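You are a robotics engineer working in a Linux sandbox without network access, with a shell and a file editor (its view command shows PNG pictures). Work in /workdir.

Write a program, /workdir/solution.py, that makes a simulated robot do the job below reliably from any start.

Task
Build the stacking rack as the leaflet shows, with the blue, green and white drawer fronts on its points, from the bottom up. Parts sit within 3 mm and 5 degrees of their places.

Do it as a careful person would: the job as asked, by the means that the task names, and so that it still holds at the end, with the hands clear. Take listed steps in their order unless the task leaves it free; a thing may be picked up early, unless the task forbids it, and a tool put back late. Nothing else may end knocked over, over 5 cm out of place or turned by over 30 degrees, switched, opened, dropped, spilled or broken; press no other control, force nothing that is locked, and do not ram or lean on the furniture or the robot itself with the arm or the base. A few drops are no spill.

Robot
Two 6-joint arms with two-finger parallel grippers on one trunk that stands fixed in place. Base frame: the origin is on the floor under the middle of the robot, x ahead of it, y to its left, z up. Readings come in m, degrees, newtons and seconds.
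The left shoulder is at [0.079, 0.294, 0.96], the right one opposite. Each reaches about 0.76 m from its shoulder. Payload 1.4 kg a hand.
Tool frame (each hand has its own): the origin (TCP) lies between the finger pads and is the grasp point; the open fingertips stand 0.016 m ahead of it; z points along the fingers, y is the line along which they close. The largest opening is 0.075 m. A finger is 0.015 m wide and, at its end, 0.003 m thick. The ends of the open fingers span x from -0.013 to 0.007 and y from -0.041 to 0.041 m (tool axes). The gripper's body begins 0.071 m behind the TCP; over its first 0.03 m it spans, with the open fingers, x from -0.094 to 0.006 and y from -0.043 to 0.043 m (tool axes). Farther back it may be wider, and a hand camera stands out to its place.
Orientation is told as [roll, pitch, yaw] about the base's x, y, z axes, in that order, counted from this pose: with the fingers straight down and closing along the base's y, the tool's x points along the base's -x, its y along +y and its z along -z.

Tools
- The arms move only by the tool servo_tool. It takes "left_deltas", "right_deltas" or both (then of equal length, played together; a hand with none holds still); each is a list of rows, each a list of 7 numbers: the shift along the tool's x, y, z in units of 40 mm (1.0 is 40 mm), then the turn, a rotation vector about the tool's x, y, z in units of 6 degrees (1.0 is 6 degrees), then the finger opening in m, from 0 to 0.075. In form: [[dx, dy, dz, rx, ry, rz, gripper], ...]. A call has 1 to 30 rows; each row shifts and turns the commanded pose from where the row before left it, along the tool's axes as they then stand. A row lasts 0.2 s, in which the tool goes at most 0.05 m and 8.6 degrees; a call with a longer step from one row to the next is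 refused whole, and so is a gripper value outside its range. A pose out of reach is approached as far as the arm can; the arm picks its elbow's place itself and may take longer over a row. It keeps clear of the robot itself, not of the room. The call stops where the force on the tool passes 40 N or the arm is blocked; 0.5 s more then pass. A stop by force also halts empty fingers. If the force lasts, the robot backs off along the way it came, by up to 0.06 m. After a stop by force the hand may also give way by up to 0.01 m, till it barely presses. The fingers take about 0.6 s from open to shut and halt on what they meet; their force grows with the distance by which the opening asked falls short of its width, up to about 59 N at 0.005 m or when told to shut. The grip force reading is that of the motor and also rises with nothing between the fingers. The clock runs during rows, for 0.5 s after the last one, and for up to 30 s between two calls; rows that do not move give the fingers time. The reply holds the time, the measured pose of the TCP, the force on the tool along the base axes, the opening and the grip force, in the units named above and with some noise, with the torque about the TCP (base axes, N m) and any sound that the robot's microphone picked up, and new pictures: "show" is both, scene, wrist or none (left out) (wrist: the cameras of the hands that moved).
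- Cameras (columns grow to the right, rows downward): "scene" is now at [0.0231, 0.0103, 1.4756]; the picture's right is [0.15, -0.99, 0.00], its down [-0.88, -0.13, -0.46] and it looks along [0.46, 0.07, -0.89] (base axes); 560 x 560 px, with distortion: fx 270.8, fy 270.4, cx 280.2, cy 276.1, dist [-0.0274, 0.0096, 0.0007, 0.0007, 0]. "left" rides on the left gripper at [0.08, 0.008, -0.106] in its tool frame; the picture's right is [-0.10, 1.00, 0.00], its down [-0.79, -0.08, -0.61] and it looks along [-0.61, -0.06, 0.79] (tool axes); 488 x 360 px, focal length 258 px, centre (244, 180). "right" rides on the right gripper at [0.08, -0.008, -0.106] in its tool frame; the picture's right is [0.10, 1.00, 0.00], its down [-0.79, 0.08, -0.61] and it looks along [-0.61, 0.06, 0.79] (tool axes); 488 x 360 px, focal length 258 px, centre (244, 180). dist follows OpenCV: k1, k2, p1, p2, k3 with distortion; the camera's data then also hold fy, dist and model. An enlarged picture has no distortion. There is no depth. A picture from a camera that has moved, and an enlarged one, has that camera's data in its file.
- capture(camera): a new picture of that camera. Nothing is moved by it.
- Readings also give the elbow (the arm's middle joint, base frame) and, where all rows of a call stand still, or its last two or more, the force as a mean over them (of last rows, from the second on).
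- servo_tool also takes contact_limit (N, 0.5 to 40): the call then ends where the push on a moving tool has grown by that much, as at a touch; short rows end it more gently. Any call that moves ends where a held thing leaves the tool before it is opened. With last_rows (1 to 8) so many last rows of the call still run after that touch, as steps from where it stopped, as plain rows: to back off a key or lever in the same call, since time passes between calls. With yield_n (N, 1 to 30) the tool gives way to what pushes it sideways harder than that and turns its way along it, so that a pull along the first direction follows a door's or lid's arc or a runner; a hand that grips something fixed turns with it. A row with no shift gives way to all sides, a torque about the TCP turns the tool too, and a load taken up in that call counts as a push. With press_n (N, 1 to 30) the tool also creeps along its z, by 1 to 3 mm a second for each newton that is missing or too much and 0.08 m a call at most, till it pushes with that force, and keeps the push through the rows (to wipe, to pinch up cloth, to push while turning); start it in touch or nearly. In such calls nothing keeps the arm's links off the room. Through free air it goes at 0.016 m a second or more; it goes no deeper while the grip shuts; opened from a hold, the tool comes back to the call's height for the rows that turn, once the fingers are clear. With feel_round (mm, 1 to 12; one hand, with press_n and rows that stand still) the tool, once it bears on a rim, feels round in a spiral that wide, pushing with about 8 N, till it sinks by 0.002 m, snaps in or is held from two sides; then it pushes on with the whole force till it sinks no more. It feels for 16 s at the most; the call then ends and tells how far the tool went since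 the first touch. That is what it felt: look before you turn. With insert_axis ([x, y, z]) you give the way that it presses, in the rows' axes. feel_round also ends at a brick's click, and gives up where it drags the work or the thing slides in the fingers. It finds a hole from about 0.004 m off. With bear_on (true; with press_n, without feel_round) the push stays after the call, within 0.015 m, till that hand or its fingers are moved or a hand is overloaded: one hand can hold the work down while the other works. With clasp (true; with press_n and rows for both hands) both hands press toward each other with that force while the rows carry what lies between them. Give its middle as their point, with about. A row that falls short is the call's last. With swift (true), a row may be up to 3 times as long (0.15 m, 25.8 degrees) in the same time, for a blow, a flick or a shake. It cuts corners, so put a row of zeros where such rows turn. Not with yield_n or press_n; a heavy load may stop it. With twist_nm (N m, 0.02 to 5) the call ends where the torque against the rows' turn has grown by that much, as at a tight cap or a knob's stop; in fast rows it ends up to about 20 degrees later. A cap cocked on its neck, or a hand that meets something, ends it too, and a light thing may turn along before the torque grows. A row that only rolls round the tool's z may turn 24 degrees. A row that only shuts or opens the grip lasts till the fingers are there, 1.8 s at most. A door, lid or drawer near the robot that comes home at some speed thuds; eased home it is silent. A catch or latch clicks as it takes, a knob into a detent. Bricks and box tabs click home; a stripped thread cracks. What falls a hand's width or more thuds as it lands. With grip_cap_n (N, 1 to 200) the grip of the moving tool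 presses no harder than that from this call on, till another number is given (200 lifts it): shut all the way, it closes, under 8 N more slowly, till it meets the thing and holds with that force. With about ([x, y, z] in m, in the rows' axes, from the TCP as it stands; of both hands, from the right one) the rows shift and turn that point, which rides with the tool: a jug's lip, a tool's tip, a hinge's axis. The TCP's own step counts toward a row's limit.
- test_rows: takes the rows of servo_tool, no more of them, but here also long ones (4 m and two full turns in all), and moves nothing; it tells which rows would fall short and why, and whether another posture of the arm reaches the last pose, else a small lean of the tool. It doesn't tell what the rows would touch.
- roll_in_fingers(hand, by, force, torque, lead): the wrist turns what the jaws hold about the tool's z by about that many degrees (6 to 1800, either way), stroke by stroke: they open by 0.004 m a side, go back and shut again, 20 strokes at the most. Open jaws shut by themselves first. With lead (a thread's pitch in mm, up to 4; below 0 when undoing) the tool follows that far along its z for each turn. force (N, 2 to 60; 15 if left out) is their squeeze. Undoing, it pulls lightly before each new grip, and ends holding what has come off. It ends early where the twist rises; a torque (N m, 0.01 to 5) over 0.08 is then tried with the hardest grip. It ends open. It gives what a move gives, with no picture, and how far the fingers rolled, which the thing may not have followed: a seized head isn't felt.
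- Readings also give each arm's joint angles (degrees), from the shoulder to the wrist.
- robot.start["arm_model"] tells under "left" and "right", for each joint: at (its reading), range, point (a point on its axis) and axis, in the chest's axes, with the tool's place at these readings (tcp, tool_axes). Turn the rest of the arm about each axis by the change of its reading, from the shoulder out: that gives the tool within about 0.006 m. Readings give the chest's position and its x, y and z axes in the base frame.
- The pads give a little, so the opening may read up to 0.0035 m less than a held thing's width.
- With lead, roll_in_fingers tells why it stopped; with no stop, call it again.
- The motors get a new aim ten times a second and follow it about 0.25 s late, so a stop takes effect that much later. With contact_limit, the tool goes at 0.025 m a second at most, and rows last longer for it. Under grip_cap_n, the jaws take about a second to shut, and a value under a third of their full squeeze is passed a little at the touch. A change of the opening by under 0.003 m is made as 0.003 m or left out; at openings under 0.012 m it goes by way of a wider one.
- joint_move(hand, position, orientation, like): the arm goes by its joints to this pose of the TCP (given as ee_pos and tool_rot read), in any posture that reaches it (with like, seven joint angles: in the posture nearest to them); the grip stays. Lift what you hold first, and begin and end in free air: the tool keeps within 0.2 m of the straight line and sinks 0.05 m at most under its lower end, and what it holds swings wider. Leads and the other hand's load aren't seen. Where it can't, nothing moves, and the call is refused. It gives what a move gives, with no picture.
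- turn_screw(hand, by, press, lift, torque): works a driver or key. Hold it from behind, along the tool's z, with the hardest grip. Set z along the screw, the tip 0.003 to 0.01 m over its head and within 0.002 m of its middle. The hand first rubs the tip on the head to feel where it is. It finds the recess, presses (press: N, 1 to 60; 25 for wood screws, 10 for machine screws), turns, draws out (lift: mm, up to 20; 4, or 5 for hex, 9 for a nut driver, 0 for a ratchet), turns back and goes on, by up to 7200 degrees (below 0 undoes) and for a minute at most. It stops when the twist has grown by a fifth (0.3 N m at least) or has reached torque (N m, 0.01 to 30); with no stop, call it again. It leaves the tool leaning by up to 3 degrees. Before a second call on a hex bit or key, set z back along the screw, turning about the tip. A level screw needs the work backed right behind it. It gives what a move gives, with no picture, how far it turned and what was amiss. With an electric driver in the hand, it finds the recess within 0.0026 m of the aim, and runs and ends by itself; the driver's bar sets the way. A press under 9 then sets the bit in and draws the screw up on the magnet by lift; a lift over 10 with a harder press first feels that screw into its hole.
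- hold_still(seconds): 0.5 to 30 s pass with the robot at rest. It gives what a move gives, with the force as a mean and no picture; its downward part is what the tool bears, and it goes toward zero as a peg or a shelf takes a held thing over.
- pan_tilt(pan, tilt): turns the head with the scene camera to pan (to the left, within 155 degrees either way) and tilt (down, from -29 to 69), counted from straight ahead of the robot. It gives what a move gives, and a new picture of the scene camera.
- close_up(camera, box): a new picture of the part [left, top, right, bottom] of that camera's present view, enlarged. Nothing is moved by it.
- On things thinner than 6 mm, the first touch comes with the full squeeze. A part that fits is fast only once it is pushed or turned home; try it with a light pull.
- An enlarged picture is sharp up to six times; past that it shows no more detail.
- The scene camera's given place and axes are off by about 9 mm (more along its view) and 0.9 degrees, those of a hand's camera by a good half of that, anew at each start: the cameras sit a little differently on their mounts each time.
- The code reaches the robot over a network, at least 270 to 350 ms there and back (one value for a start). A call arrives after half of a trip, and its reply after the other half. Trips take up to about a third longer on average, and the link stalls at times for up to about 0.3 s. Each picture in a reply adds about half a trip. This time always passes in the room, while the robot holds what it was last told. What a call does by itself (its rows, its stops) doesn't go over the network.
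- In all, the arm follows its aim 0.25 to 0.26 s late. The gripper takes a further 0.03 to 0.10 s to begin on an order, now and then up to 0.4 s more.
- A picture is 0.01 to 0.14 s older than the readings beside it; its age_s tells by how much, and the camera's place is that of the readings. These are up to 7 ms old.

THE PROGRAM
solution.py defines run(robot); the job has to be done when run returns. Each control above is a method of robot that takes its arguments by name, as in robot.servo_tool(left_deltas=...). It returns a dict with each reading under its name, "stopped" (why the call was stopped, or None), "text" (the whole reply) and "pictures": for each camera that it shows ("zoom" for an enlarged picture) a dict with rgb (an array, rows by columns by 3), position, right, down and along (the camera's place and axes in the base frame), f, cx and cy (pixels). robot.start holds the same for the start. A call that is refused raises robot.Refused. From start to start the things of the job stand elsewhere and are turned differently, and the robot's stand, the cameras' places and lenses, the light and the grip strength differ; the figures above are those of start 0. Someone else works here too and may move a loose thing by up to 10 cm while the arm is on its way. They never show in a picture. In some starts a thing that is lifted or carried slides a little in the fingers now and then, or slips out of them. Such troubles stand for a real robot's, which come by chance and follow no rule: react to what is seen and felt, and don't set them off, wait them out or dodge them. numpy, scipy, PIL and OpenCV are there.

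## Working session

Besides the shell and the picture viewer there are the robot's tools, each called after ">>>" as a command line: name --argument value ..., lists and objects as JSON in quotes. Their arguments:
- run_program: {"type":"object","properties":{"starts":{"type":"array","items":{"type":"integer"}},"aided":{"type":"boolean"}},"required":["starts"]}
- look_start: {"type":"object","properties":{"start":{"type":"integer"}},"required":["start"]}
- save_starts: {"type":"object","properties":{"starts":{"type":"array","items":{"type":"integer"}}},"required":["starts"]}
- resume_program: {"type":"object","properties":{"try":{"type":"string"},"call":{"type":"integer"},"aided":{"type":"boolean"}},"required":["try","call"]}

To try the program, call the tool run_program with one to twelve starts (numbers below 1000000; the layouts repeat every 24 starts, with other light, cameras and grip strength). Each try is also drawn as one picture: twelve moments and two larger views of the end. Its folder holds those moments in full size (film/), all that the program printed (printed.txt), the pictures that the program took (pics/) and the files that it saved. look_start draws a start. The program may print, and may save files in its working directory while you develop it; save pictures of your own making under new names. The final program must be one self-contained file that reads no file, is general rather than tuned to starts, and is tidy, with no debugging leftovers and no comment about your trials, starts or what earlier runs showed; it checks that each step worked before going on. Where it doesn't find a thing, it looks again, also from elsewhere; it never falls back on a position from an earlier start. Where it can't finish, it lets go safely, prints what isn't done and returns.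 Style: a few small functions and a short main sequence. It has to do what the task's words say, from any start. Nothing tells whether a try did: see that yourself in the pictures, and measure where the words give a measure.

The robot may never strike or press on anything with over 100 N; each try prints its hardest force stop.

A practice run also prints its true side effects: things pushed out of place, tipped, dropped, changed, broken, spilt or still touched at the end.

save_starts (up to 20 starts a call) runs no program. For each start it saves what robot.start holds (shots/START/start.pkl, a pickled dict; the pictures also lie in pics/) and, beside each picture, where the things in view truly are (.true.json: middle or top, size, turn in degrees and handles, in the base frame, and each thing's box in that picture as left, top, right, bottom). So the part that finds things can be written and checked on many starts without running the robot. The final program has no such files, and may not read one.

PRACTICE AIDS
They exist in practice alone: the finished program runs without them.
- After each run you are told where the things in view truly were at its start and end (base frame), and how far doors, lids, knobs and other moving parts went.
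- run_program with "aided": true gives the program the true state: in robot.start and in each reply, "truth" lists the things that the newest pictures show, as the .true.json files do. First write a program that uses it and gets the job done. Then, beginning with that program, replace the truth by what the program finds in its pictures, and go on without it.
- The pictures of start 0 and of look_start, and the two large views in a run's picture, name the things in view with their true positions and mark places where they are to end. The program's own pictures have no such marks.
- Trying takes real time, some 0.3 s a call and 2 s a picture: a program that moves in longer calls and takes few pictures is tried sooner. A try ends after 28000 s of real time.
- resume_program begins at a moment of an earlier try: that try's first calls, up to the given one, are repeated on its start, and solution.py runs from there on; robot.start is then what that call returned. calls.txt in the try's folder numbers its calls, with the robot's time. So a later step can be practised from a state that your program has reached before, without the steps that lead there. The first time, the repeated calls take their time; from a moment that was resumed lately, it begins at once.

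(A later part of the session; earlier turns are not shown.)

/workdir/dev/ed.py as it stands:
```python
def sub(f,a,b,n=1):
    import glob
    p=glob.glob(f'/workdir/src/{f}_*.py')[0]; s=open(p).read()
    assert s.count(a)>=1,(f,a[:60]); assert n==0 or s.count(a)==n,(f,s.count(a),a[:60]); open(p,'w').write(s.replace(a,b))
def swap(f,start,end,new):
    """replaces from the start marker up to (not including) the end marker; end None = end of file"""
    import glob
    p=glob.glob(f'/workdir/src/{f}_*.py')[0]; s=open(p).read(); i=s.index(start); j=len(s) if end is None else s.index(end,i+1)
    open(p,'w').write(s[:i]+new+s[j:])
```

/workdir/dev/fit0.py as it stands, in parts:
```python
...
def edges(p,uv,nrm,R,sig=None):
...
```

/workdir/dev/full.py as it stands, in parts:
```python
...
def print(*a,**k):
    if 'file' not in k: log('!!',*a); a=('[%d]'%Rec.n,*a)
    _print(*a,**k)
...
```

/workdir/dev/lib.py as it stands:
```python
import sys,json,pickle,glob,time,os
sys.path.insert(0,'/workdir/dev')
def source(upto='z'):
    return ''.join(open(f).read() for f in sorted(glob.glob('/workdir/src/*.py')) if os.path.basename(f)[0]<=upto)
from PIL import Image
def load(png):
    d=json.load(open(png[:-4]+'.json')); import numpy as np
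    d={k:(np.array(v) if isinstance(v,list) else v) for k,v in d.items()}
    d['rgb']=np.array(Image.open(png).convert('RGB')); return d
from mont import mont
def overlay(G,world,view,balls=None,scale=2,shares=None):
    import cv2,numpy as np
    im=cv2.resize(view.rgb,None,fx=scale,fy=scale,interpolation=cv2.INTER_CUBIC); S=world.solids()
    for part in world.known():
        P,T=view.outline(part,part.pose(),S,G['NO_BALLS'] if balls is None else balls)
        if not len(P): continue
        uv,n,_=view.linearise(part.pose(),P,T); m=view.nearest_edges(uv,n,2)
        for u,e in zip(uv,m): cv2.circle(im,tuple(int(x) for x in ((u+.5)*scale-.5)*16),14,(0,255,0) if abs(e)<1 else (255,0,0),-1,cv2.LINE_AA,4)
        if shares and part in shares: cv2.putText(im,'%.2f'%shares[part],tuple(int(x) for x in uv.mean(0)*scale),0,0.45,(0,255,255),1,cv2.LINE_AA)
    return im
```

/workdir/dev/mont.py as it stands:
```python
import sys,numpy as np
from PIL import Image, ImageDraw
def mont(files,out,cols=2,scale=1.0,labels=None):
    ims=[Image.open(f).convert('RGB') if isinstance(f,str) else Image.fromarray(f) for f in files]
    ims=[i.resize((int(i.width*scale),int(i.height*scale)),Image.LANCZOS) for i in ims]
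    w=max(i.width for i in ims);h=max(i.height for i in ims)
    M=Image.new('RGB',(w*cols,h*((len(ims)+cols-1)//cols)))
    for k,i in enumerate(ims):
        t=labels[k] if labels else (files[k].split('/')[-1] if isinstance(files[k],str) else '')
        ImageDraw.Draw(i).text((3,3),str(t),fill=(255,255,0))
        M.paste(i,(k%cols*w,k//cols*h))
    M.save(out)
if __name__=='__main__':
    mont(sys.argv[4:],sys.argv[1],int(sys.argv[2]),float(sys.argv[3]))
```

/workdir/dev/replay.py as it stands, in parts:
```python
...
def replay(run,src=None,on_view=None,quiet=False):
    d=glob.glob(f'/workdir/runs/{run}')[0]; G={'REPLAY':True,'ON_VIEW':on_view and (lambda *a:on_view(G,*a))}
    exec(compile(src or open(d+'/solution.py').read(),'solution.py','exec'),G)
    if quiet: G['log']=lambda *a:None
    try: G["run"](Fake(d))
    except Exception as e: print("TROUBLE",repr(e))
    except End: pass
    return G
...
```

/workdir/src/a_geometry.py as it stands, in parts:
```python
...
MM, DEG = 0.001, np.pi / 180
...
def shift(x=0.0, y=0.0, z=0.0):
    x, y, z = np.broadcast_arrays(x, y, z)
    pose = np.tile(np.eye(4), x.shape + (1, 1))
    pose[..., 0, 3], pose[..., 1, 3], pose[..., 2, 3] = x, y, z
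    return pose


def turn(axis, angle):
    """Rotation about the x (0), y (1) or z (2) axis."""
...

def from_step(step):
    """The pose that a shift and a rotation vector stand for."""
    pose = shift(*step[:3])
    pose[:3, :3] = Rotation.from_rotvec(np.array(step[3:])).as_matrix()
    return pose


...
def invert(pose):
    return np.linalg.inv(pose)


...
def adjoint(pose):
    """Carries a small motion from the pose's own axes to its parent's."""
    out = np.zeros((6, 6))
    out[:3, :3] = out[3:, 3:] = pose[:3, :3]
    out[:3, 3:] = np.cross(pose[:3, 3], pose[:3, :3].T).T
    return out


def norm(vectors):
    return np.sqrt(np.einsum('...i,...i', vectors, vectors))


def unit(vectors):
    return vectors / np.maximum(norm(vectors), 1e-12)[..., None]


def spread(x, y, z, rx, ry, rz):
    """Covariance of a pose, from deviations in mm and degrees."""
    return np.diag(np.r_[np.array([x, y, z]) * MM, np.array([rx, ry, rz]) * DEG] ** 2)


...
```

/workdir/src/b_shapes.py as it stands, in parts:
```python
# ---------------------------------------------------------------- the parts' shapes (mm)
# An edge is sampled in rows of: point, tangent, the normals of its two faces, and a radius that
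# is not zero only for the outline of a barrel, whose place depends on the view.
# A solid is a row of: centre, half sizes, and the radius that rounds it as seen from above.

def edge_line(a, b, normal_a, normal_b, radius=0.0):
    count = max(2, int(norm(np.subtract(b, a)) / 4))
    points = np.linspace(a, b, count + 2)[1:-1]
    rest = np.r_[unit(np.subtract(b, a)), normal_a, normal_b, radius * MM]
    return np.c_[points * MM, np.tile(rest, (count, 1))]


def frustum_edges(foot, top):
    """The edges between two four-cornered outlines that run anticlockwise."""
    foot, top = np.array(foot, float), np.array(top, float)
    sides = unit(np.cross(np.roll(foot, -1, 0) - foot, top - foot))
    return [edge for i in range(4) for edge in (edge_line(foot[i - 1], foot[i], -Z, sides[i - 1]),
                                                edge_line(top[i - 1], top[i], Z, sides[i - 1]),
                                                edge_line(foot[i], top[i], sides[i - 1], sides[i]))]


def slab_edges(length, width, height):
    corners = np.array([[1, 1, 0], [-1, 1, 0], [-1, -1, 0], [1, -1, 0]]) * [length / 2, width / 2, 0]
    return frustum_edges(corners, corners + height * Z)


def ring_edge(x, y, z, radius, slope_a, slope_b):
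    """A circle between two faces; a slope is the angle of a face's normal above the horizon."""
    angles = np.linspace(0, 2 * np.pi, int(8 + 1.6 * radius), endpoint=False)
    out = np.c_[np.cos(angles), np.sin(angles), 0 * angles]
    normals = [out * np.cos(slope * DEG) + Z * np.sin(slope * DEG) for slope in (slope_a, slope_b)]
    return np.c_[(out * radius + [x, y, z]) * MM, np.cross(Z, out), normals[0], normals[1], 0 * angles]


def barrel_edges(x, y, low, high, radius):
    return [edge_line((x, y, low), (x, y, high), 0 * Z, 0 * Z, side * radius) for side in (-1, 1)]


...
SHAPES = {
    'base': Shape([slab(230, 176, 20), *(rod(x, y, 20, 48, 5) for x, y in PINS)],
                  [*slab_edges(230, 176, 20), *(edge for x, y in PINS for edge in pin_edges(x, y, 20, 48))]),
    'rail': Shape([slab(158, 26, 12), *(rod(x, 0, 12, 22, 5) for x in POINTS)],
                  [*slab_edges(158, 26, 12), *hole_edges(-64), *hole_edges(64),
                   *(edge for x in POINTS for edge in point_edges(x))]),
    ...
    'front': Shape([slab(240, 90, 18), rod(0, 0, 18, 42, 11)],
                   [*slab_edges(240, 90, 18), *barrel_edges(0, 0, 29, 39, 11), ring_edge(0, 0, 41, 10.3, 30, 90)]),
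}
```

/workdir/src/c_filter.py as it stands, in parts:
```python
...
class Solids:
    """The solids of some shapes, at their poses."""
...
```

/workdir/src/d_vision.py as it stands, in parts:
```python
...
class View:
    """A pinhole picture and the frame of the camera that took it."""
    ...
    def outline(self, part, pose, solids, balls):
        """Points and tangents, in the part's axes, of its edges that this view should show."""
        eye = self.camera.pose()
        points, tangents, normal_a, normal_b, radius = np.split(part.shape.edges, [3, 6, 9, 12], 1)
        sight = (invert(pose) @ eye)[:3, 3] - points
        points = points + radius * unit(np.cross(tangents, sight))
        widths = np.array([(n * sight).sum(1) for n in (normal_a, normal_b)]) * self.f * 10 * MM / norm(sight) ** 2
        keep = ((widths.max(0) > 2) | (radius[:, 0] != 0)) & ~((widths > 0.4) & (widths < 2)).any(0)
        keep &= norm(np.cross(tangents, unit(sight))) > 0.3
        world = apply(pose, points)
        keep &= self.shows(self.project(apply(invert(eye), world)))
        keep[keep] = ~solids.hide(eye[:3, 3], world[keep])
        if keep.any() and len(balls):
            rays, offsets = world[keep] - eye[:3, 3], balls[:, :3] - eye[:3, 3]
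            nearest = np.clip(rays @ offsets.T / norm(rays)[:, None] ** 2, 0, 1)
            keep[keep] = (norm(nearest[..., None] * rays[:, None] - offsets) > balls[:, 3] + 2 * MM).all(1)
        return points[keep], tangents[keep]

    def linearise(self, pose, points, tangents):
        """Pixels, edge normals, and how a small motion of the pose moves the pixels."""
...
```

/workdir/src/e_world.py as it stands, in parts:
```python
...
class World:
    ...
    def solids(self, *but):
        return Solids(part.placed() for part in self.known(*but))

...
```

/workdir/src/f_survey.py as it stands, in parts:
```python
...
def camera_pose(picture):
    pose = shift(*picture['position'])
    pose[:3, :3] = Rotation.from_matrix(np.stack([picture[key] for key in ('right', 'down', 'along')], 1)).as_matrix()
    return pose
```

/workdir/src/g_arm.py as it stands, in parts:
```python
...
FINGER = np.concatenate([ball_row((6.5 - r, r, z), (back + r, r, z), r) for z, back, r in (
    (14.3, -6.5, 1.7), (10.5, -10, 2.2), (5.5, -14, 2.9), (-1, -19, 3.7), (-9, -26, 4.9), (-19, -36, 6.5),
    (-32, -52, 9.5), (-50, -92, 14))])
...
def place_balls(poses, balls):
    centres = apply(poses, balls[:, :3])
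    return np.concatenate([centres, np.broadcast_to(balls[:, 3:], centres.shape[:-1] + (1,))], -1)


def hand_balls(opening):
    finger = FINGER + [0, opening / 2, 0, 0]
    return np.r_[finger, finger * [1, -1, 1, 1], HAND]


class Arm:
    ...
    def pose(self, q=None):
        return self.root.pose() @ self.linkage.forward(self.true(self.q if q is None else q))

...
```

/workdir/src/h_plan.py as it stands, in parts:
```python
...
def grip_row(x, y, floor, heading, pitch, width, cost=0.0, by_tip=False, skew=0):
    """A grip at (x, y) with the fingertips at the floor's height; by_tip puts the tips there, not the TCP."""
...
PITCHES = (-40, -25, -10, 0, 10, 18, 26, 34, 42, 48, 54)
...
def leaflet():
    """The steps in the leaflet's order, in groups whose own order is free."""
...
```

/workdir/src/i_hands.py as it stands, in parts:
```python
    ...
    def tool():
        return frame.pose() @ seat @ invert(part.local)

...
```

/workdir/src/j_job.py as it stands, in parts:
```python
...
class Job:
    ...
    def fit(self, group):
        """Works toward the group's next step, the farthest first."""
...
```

View /workdir/v/a.png

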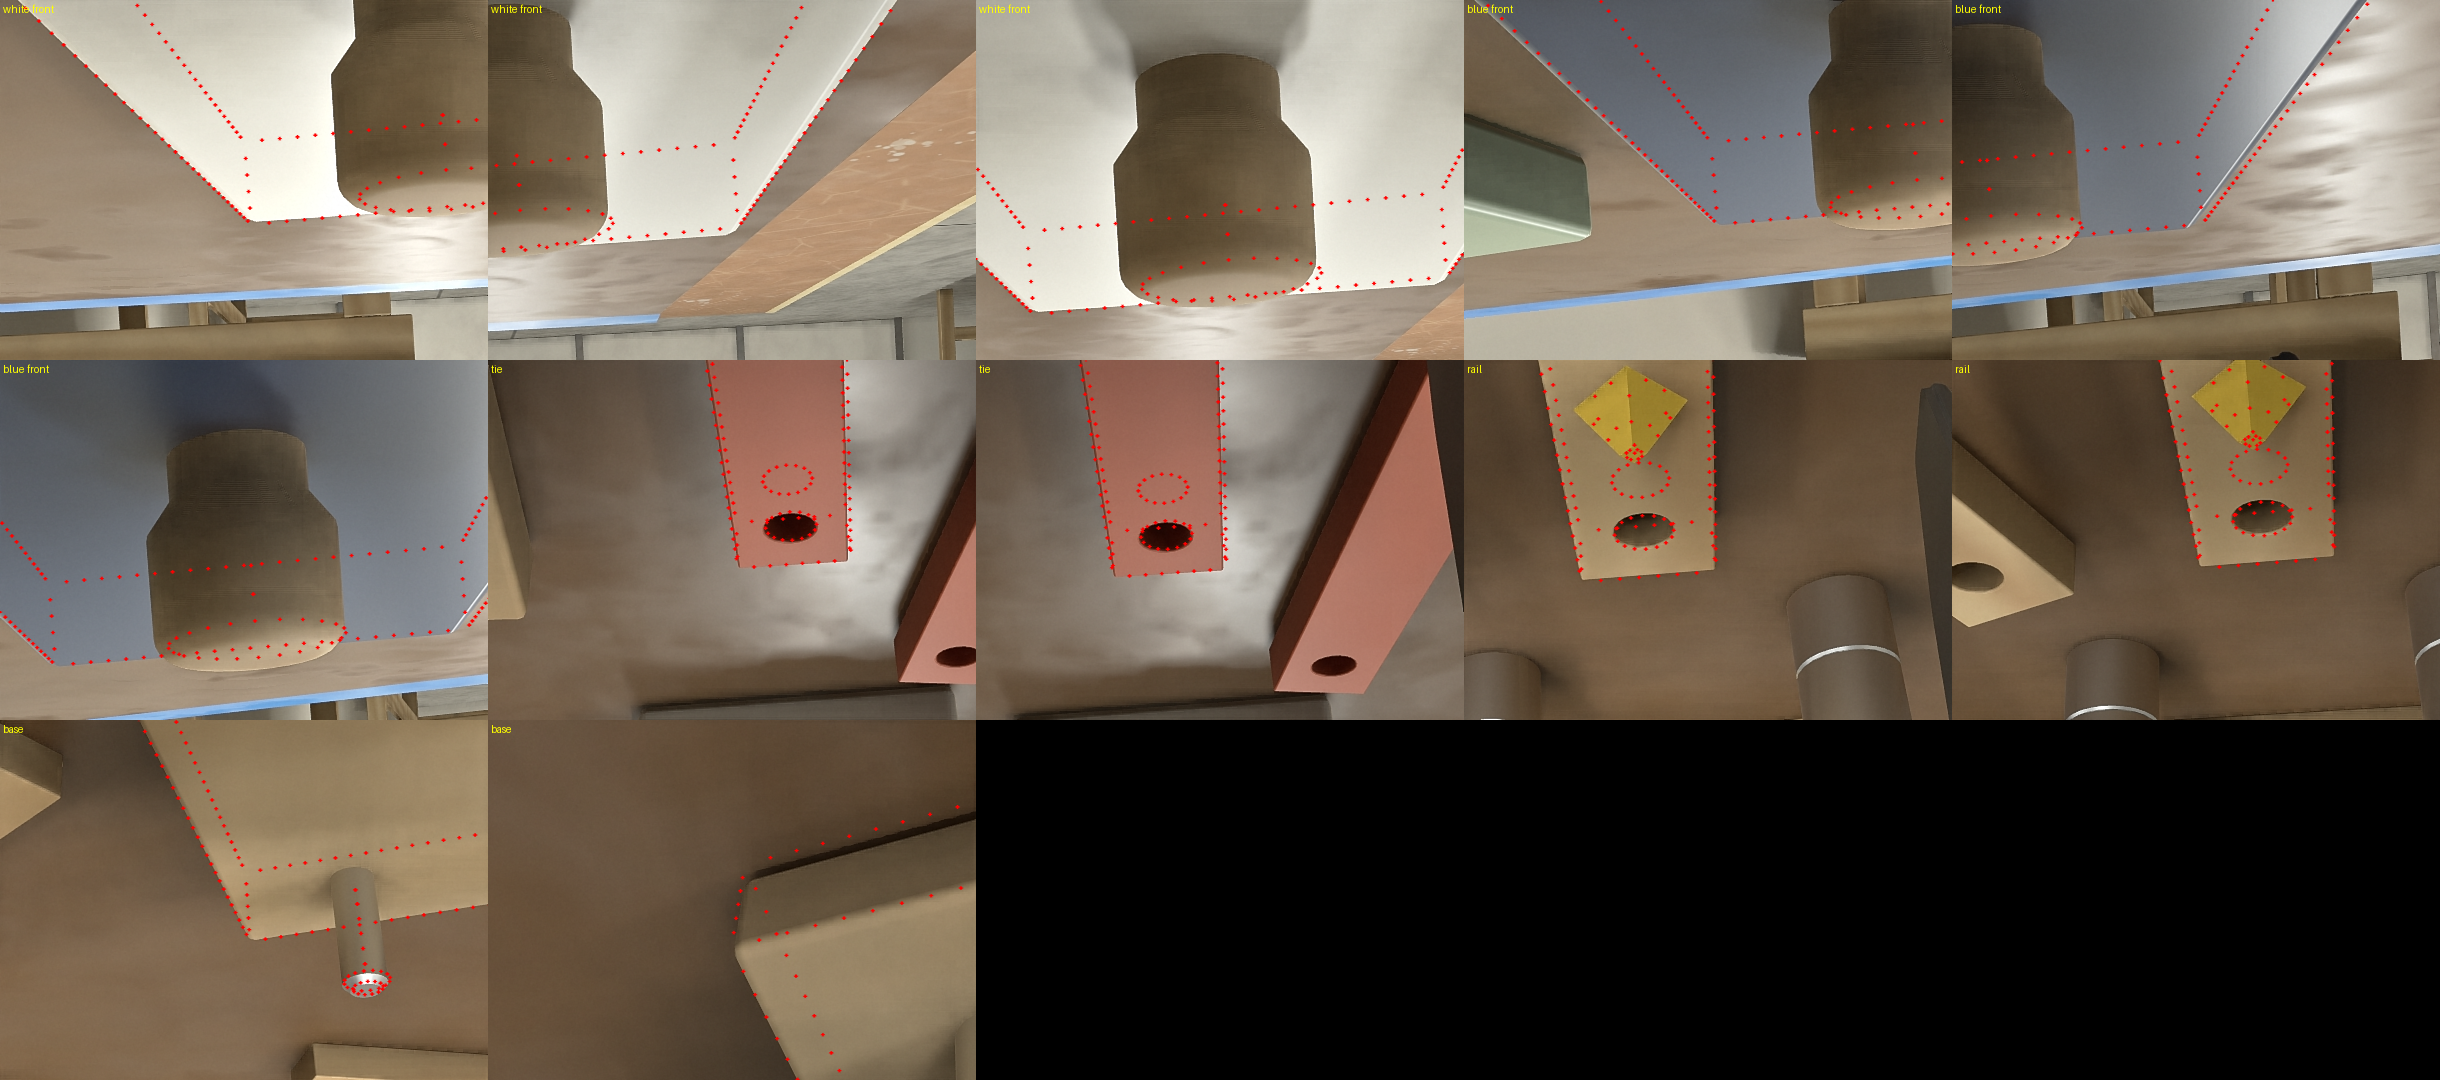

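```bash
cd /workdir/dev; cp -r ../src ../src_017; cat > e1.py <<'E'
from ed import *
sub('b','''# An edge is sampled in rows of: point, tangent, the normals of its two faces, and a radius that
# is not zero only for the outline of a barrel, whose place depends on the view.''','''# An edge is sampled in rows of: point, tangent, the normals of its two faces, and a radius that
# is not zero only where it is the outline of a round surface, whose place depends on the view.''')
swap('b','def edge_line','def frustum_edges','''def edge_line(a, b, normal_a=0 * Z, normal_b=0 * Z):
    count = max(2, int(norm(np.subtract(b, a)) / 4))
    points = np.linspace(a, b, count + 2)[1:-1]
    return np.c_[points * MM, np.tile(np.r_[unit(np.subtract(b, a)), normal_a, normal_b, 0], (count, 1))]


def rounded(edges, radius):
    """The outlines of the surfaces that lie at the radius around the edges."""
    return [edge + side * radius * MM * np.eye(13)[12] for edge in edges for side in (-1, 1)]


''')
swap('b','def slab_edges','def ring_edge','''def slab_edges(length, width, height, inset=0.0):
    corners = np.array([[1, 1, 0], [-1, 1, 0], [-1, -1, 0], [1, -1, 0]]) * [length / 2 - inset, width / 2 - inset, 0]
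    return frustum_edges(corners + inset * Z, corners + (height - inset) * Z)


''')
sub('b',"    return [edge_line((x, y, low), (x, y, high), 0 * Z, 0 * Z, side * radius) for side in (-1, 1)]","    return rounded([edge_line((x, y, low), (x, y, high))], radius)")
sub('b',"[*slab_edges(230, 176, 20), *(edge","[*slab_edges(230, 176, 20, 0.5), *(edge")
sub('b',"[*slab_edges(240, 90, 18), *barrel_edges(0, 0, 29, 39, 11), ring_edge(0, 0, 41, 10.3, 30, 90)]),","""[*rounded([*slab_edges(240, 90, 18, 2), ring_edge(0, 0, 40, 9, 0, 90)], 2),
                    *barrel_edges(0, 0, 29, 40, 11), ring_edge(0, 0, 18, 8, 0, 0)]),""")
swap('d',"        points = points + radius * unit","        keep &= norm(np.cross(tangents, unit(sight)))","""        offsets = radius * unit(np.cross(tangents, sight))
        points, normals = points + offsets, np.array([normal_a, normal_b])
        widths = (normals * sight).sum(-1) * self.f * 10 * MM / norm(sight) ** 2
        keep = np.where(radius[:, 0], ((normals * offsets).sum(-1) >= 0).all(0), widths.max(0) > 2)
        keep &= ~((widths > 0.4) & (widths < 2)).any(0)
""")
E
python3 e1.py; cat > an8.py <<'E'
from replay import *
import copy
U=np.array([.001]*3+[np.pi/180]*3); run,name,a,b=sys.argv[1],sys.argv[2],int(sys.argv[3]),int(sys.argv[4])
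N={};exec(source('e'),N)
def on_view(G,w,view,balls,out):
    n=G['Rec'].n
    if n<a: return
    p=[p for p in out if p.name.startswith(name)]
    if not p: return
    p=p[-1]; S=w.solids(); cov=G['spread'](5,5,5,2,2,2); s=''
    q=copy.copy(p); q.shape=N['SHAPES'][p.kind]
    for o in view.outline(p,p.pose(),S,balls),N['View'].outline(view,q,p.pose(),S,balls):
        sh,step,info,pull=view.fit(p.pose(),*o,cov,G['spread'](1,1,1,.5,.5,.5))
        T=G['invert'](w.base.pose())@p.pose()@G['from_step'](step)
        s+=' | %.2f %s sd %s'%(sh,(T[:3,3]*1000).round(1),(np.sqrt(np.diag(np.linalg.inv(info+np.linalg.inv(cov))))/U).round(1)[:3])
    t={o['name'].split()[0 if 'front' in o['name'] else -1]:o for o in G['Rec'].me.truth}
    if name in t and 'base' in t: s+=' true %s'%((np.array(t[name]['centre'])-t['base']['centre'])@w.base.pose()[:3,:3]*1000+[0,0,3]).round(1)
    print(n,s)
os.environ['UPTO']=str(b)
replay(run,None,on_view,True)
E
python3 an8.py 017_start101 blue 107 120; python3 an8.py 017_start101 green 188 205;  python3 an8.py 017_start107 green 131 152
```

```text
[88] the left arm was stopped: stopped in row 9 (left hand): the held thing left the tool; the commanded pose is now the measured one
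108  | 0.91 [253.4 160.    0.2] sd [0.6 0.4 0.6] | 0.96 [252.3 160.4   2. ] sd [0.5 0.4 0.5] true [257.4 162.   -0.4]
109  | 0.89 [253.8 159.6  -0.1] sd [0.6 0.3 0.4] | 0.96 [252.9 160.2   1.1] sd [0.4 0.3 0.4] true [257.5 161.9  -0.4]
112  | 0.90 [248.1 157.3  27.4] sd [0.7 0.3 0.3] | 0.94 [245.1 157.7  29.3] sd [0.8 0.4 0.4] true [253.3 162.6  26.6]
113  | 0.87 [ 5.4 -0.4 78.9] sd [0.7 0.4 0.4] | 0.94 [ 6.2  1.6 81. ] sd [1.2 0.3 0.4] true [ 4.   3.2 80. ]
114  | 0.86 [-1.9 -1.5 46.1] sd [0.9 0.4 0.4] | 0.94 [-0.5  0.5 48.2] sd [1.9 0.4 0.5] true [-3.4  1.3 48. ]
115  | 0.90 [ 4.6 -1.3 46.7] sd [1.  0.4 0.4] | 0.93 [-0.9  0.8 49.4] sd [1.9 0.4 0.5] true [-1.8  2.5 49. ]
116  | 0.87 [-0.8 -0.9 39.7] sd [0.9 0.4 0.4] | 0.94 [ 1.3  1.  41.7] sd [1.9 0.4 0.5] true [-2.6  1.9 42. ]
118  | 0.90 [-0.8  0.1 40.2] sd [0.5 0.4 0.5] | 0.93 [-2.6  1.2 42.4] sd [0.5 0.4 0.5] true [-1.8  2.5 42. ]
119  | 0.91 [-1.3  0.6 39.6] sd [0.5 0.4 0.7] | 0.98 [-1.8  1.3 41.6] sd [0.4 0.3 0.5] true [-1.8  2.5 42. ]
[88] the left arm was stopped: stopped in row 9 (left hand): the held thing left the tool; the commanded pose is now the measured one
189  | 0.87 [335.8  29.6  -0. ] sd [0.9 1.3 0.7] | 0.92 [337.3  32.1   0.6] sd [1.5 2.3 1.1] true [339.8  36.8   0.2]
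190  | 0.86 [331.6  31.8   1.3] sd [0.7 0.8 0.3] | 0.89 [332.8  31.6   1.7] sd [0.7 0.9 0.4] true [339.8  36.8   0.2]
194  | 0.97 [340.6  30.9  30.1] sd [2.8 0.5 0.3] | 0.98 [341.3  30.3  29.5] sd [1.2 1.4 0.2] true [336.   35.3  27.2]
195  | 0.95 [  0.2   5.  148.5] sd [2.6 0.5 0.3] | 0.91 [  6.3   4.1 148.2] sd [1.4 1.7 0.2] true [  1.9   4.3 148. ]
196  | 0.96 [ -0.4  -2.1 122.5] sd [2.4 0.5 0.2] | 0.89 [  6.2  -3.7 122.3] sd [1.5 1.8 0.2] true [  1.7  -2.2 122. ]
197  | 0.96 [ -0.8   1.9 120.6] sd [2.3 0.5 0.2] | 0.87 [  2.    0.2 120.2] sd [2.4 1.9 0.3] true [  1.5   1.4 120. ]
198  | 0.94 [ -1.    0.1 123.1] sd [2.3 0.5 0.2] | 0.75 [  3.9  -3.6 123.1] sd [1.4 1.7 0.2] true [  1.3   0.  123. ]
199  | 0.93 [  0.5  -0.8 116.7] sd [2.1 0.5 0.2] | 0.88 [  6.5  -2.8 116.7] sd [1.4 1.6 0.2] true [  2.5  -1.6 116. ]
201  | 0.83 [  0.7  -0.6 115.6] sd [0.8 1.4 0.6] | 0.91 [  1.2  -1.6 115.4] sd [0.8 1.3 0.6] true [  2.5  -1.6 116. ]
202  | 0.94 [  3.4  -3.  114.4] sd [0.5 0.4 0.7] | 0.97 [  2.7  -2.4 116. ] sd [0.5 0.4 0.6] true [  2.5  -1.6 116. ]
203  | 0.89 [  1.6  -2.5 115. ] sd [0.4 0.4 0.7] | 0.94 [  2.9  -1.4 117.6] sd [0.3 0.3 0.4] true [  2.5  -1.6 116. ]
204  | 0.82 [  2.5  -1.8 115.9] sd [0.3 0.3 0.3] | 0.93 [  2.6  -1.2 117.5] sd [0.2 0.2 0.2] true [  2.5  -1.6 116. ]
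205  | 0.86 [  1.5  -3.2 114.4] sd [0.4 0.4 0.5] | 0.93 [  2.7  -1.3 117.5] sd [0.4 0.3 0.4] true [  2.5  -1.6 116. ]
132  | 0.85 [ 222.  -193.8    0.5] sd [0.2 0.2 0.3] | 0.94 [ 222.2 -193.7    1.8] sd [0.3 0.2 0.3] true [ 221.3 -192.1    0.1]
133  | 0.82 [ 222.8 -192.1    0.4] sd [0.2 0.2 0.2] | 0.93 [ 222.8 -192.3    1.5] sd [0.2 0.2 0.2] true [ 221.3 -192.2    0.1]
134  | 0.80 [ 222.9 -192.     0.4] sd [0.3 0.2 0.2] | 0.93 [ 222.9 -192.2    1.5] sd [0.2 0.2 0.2] true [ 221.3 -192.2    0.1]
137  | 0.79 [ 217.9 -189.4   24.7] sd [0.6 0.4 0.5] | 0.82 [ 221.5 -186.8   28.8] sd [0.6 0.4 0.5] true [ 223.2 -186.4   28.1]
138  | 0.77 [ -1.6   0.6 146. ] sd [0.6 0.4 0.5] | 0.82 [  1.1   4.6 151. ] sd [0.4 0.4 0.4] true [  3.3   4.  151. ]
139  | 0.79 [ -2.9   0.5 118.7] sd [0.5 0.4 0.4] | 0.82 [  0.6   4.3 123.4] sd [0.4 0.4 0.4] true [  3.3   4.  124. ]
140  | 0.75 [ -2.9  -0.7 113.1] sd [0.7 0.4 0.5] | 0.83 [ -0.2   3.1 117.7] sd [0.4 0.4 0.4] true [  2.3   2.2 118. ]
142  | 0.88 [  2.4   3.5 115.8] sd [0.2 0.2 0.3] | 0.94 [  2.5   3.9 117.4] sd [0.2 0.2 0.3] true [  2.8   3.1 116. ]
143  | 0.96 [  2.    3.2 114.8] sd [0.7 0.5 0.9] | 0.96 [  2.6   3.4 116.3] sd [1.6 1.3 2. ] true [  2.8   3.1 116. ]
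144  | 0.97 [  4.1   2.6 117.2] sd [1.1 0.8 1.4] | 0.98 [  4.2   2.8 118.1] sd [1.5 1.  1.7] true [  2.8   3.1 116. ]
145  | 0.90 [  2.9   3.9 115.7] sd [0.5 0.2 0.3] | 0.95 [  3.8   3.3 117.2] sd [0.4 0.2 0.3] true [  2.8   3.1 116. ]
146  | 0.89 [  3.1   3.8 115.8] sd [0.5 0.2 0.3] | 0.96 [  3.8   3.3 117.1] sd [0.4 0.2 0.3] true [  2.8   3.1 116. ]
150  | 0.98 [  3.6   1.2 117.5] sd [1.2 0.9 1.4] | 0.98 [  3.5   1.6 118. ] sd [1.7 1.2 1.8] true [  2.3   2.2 116. ]
151  | 0.96 [  1.3   1.8 115. ] sd [0.5 0.4 0.7] | 0.94 [  3.    2.9 117.9] sd [1.6 1.3 2. ] true [  2.3   2.2 116. ]
152  | 0.98 [  3.7   1.1 117.6] sd [1.1 0.9 1.4] | 0.98 [  3.6   1.5 118.2] sd [1.6 1.1 1.8] true [  2.3   2.2 116. ]
```

```bash
cd /workdir/dev; cat > an9.py <<'E'
from lib import *
exec(source('i'))
class Cam:
    def pose(s): return s.T
class P:
    def __init__(s,k): s.shape=SHAPES[k]
v=View.__new__(View); v.camera=Cam(); v.f=258.; v.centre=np.array([244,180.]); v.size=np.array([488,360])
mount=camera_pose(dict(position=[.08,.008,-.106],right=[-.1,1,0],down=[-.79,-.08,-.61],along=[-.61,-.06,.79])) if 0 else None
mount=shift(.08,.008,-.106); mount[:3,:3]=Rotation.from_matrix(np.array([[-.1,1,0],[-.79,-.08,-.61],[-.61,-.06,.79]]).T).as_matrix()
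steps=[s for g in leaflet() for s in g]
def info(kind,pose,S,balls):
    pts,t=v.outline(P(kind),pose,S,balls)
    if len(pts)<14: return np.zeros((6,6))
    _,n,sl=v.linearise(pose,pts,t); sl=np.einsum('ij,ijk->ik',n,sl)
    noise=(0.25**2+(norm(sl[:,:3])*0.15*MM)**2)*max(3,len(pts)/12); A=adjoint(invert(pose))
    return A.T@((sl.T/noise)@sl)@A
def sigma(i,grip,above,width):
    st=steps[i]; pose=shift(z=above)@st.seat; tool=pose@grip; v.camera.T=tool@mount
    rack=[('base',np.eye(4))]+[(s.kind,s.seat) for s in steps[:i]]
    S=Solids([(SHAPES[k],T) for k,T in rack+[(st.kind,pose)]]); balls=place_balls(tool,hand_balls(width)[:2*len(FINGER)+24])
    A=adjoint(tool); pr=lambda c:np.linalg.inv(A@c@A.T)
    Cr=np.linalg.inv(sum(info(k,T,S,balls) for k,T in rack)+pr(spread(2,2,2,.4,.4,.4)))
    Cf=np.linalg.inv(info(st.kind,pose,S,balls)+pr(spread(2,1,2,1,1.5,1.5)))
    out=[]
    for e in ([-85,0,0],[85,0,0]) if st.kind!='front' else ([0,0,0],):
        B=adjoint(invert(pose@shift(*np.array(e)*MM))); out.append(np.sqrt(np.trace((B@(Cr+Cf)@B.T)[:2,:2]))/MM)
    return max(out)
np.set_printoptions(precision=1,suppress=True,linewidth=200)
for i in (2,9,16):
    print('front step',i,'headings 0..165')
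    for p in PITCHES[2:]: print('%3d'%p,np.array([sigma(i,grip_row(0,0,22,h,p,22)[0],0.006,0.022) for h in range(0,180,15)]))
for i in (17,18):
    print('tie',i,'x=-70..30')
    for p in PITCHES[1:]: print('%3d'%p,*[np.array([sigma(i,turn(2,t)@grip_row(x,0,6.5,0,p,25,0,True)[0],0.022,0.025) for x in (-70,-55,-45,-32,-20,-8,5,30)]) for t in (0,np.pi)])
E
python3 an9.py
```

```text
front step 2 headings 0..165
-10 [0.4 0.4 0.5 0.4 0.4 0.3 0.3 0.3 0.3 0.4 0.4 0.4]
  0 [0.4 0.5 0.6 1.2 0.4 0.4 0.3 0.3 0.4 0.4 0.6 0.5]
 10 [0.5 0.6 0.7 0.6 0.6 0.5 0.4 0.4 0.5 0.6 1.7 0.6]
 18 [0.6 0.7 0.9 0.8 0.9 0.8 0.7 0.7 1.  0.9 0.7 0.7]
 26 [0.7 0.8 1.9 1.1 1.1 0.8 0.5 0.7 1.  1.1 1.1 0.8]
 34 [0.9 1.  1.3 1.2 1.2 0.9 0.6 0.8 1.2 1.3 1.3 1.4]
 42 [1.7 1.8 1.6 1.4 1.3 1.2 0.7 0.7 1.2 1.4 1.5 1.8]
 48 [3.  1.7 1.6 1.5 1.5 1.5 0.9 0.9 1.5 1.7 1.6 1.7]
 54 [3.  3.  1.3 1.3 1.5 1.5 1.3 1.3 1.5 1.3 1.2 1.6]
front step 9 headings 0..165
-10 [0.3 0.3 0.5 0.3 0.3 0.3 0.3 0.3 0.3 0.3 0.3 0.4]
  0 [0.5 0.6 0.6 1.2 0.3 0.3 0.3 0.3 0.3 0.3 0.6 0.4]
 10 [0.5 0.6 0.7 0.6 0.8 0.6 0.4 0.6 0.7 0.8 1.7 0.6]
 18 [0.7 0.7 0.9 0.9 0.8 0.6 0.7 0.7 0.8 0.9 0.9 0.6]
 26 [0.8 0.8 2.  1.  0.9 0.8 0.5 0.7 1.  1.1 1.1 1. ]
 34 [1.  1.3 1.2 1.1 1.1 0.9 0.6 0.9 1.1 1.1 1.2 1.2]
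 42 [2.3 1.8 1.5 1.4 1.1 1.2 0.7 0.7 1.1 1.3 1.5 1.7]
 48 [3.  1.7 1.4 1.5 1.4 1.1 0.9 0.9 1.3 1.5 1.6 1.6]
 54 [3.  3.  1.2 1.  1.3 1.5 1.3 1.3 1.3 1.  1.1 1.3]
front step 16 headings 0..165
-10 [0.4 0.4 0.5 0.3 0.3 0.3 0.3 0.3 0.3 0.3 0.3 0.4]
  0 [0.6 0.8 0.5 1.2 0.3 0.3 0.3 0.3 0.3 0.3 0.6 0.4]
 10 [0.7 0.7 0.7 0.6 0.8 0.6 0.4 0.6 0.6 0.8 1.7 0.5]
 18 [0.7 0.8 0.9 0.9 0.8 0.6 0.7 0.7 0.8 1.  0.9 0.6]
 26 [0.8 0.9 2.  1.  0.9 0.8 0.5 0.7 1.  1.1 1.1 1. ]
 34 [1.  1.4 1.2 1.1 1.1 0.9 0.6 0.9 1.1 1.1 1.2 1.3]
 42 [2.3 1.8 1.5 1.4 1.1 1.2 0.7 0.7 1.1 1.3 1.5 1.7]
 48 [3.  1.7 1.4 1.5 1.4 1.1 0.9 0.9 1.3 1.5 1.6 1.6]
 54 [3.  3.  1.2 1.  1.3 1.5 1.3 1.3 1.3 1.  1.1 1.3]
tie 17 x=-70..30
-25 [0.8 0.7 0.6 0.6 0.5 0.5 0.9 0.7] [0.8 0.7 0.7 0.6 0.6 0.5 0.9 0.6]
-10 [0.5 0.6 0.6 0.7 0.5 0.5 1.1 0.9] [0.6 0.6 0.5 0.5 0.5 0.5 1.1 0.9]
  0 [0.5 0.5 0.5 0.7 0.6 0.6 1.3 1.1] [0.5 0.4 0.4 0.6 0.5 0.5 1.2 1. ]
 10 [0.6 0.5 0.5 0.4 0.8 0.7 1.5 1.3] [0.7 0.5 0.5 0.4 0.6 0.6 1.4 1.2]
 18 [0.7 0.6 0.5 0.8 0.8 0.8 1.6 1.3] [0.7 0.6 0.5 0.7 0.7 0.7 1.5 1.3]
 26 [0.8 0.7 0.6 0.5 1.  1.  1.7 1.5] [0.8 0.7 0.6 0.5 0.8 0.8 1.7 1.5]
 34 [1.1 1.  0.7 0.7 1.3 1.2 1.  1.7] [1.1 1.1 0.8 0.7 1.5 1.7 1.7 2.1]
 42 [2.1 1.5 1.3 1.1 0.9 1.2 1.1 1.9] [2.1 1.5 1.3 1.1 0.9 1.5 1.2 2.1]
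 48 [3.  2.6 2.4 2.  1.6 1.6 1.4 1. ] [3.  2.6 2.4 1.9 1.6 2.  1.9 1.6]
 54 [4.  3.8 2.8 2.4 2.1 1.9 1.7 1.7] [4.  3.8 2.8 2.4 2.1 1.9 1.6 1.7]
tie 18 x=-70..30
-25 [0.8 0.8 0.7 0.6 0.6 0.6 0.9 0.6] [0.8 0.7 0.6 0.6 0.6 0.6 0.9 0.7]
-10 [0.6 0.6 0.5 0.5 0.4 0.5 1.1 0.9] [0.6 0.6 0.6 0.6 0.5 0.5 1.1 0.9]
  0 [0.6 0.4 0.4 0.6 0.5 0.5 1.2 1. ] [0.5 0.5 0.5 0.6 0.6 0.6 1.2 1.1]
 10 [0.7 0.5 0.5 0.4 0.6 0.6 1.4 1.2] [0.6 0.5 0.5 0.4 0.6 0.6 1.5 1.2]
 18 [0.7 0.6 0.5 0.6 0.6 0.6 1.5 1.3] [0.7 0.6 0.5 0.7 0.7 0.7 1.5 1.3]
 26 [0.8 0.7 0.6 0.5 0.7 0.7 1.7 1.4] [0.8 0.7 0.6 0.5 1.  0.9 1.7 1.5]
 34 [1.1 1.1 0.8 0.7 1.4 1.7 1.6 2.1] [1.1 1.  0.7 0.7 1.2 1.1 1.  1.7]
 42 [2.1 1.5 1.3 1.1 0.9 1.5 1.2 2.1] [2.1 1.5 1.3 1.1 0.9 1.2 1.1 1.9]
 48 [3.  2.7 2.4 1.9 1.6 2.  1.9 1.6] [3.  2.6 2.4 2.  1.6 1.6 1.4 1. ]
 54 [4.  3.8 2.8 2.4 2.1 1.9 1.6 1.7] [4.  3.8 2.8 2.4 2.1 1.9 1.7 1.7]
```

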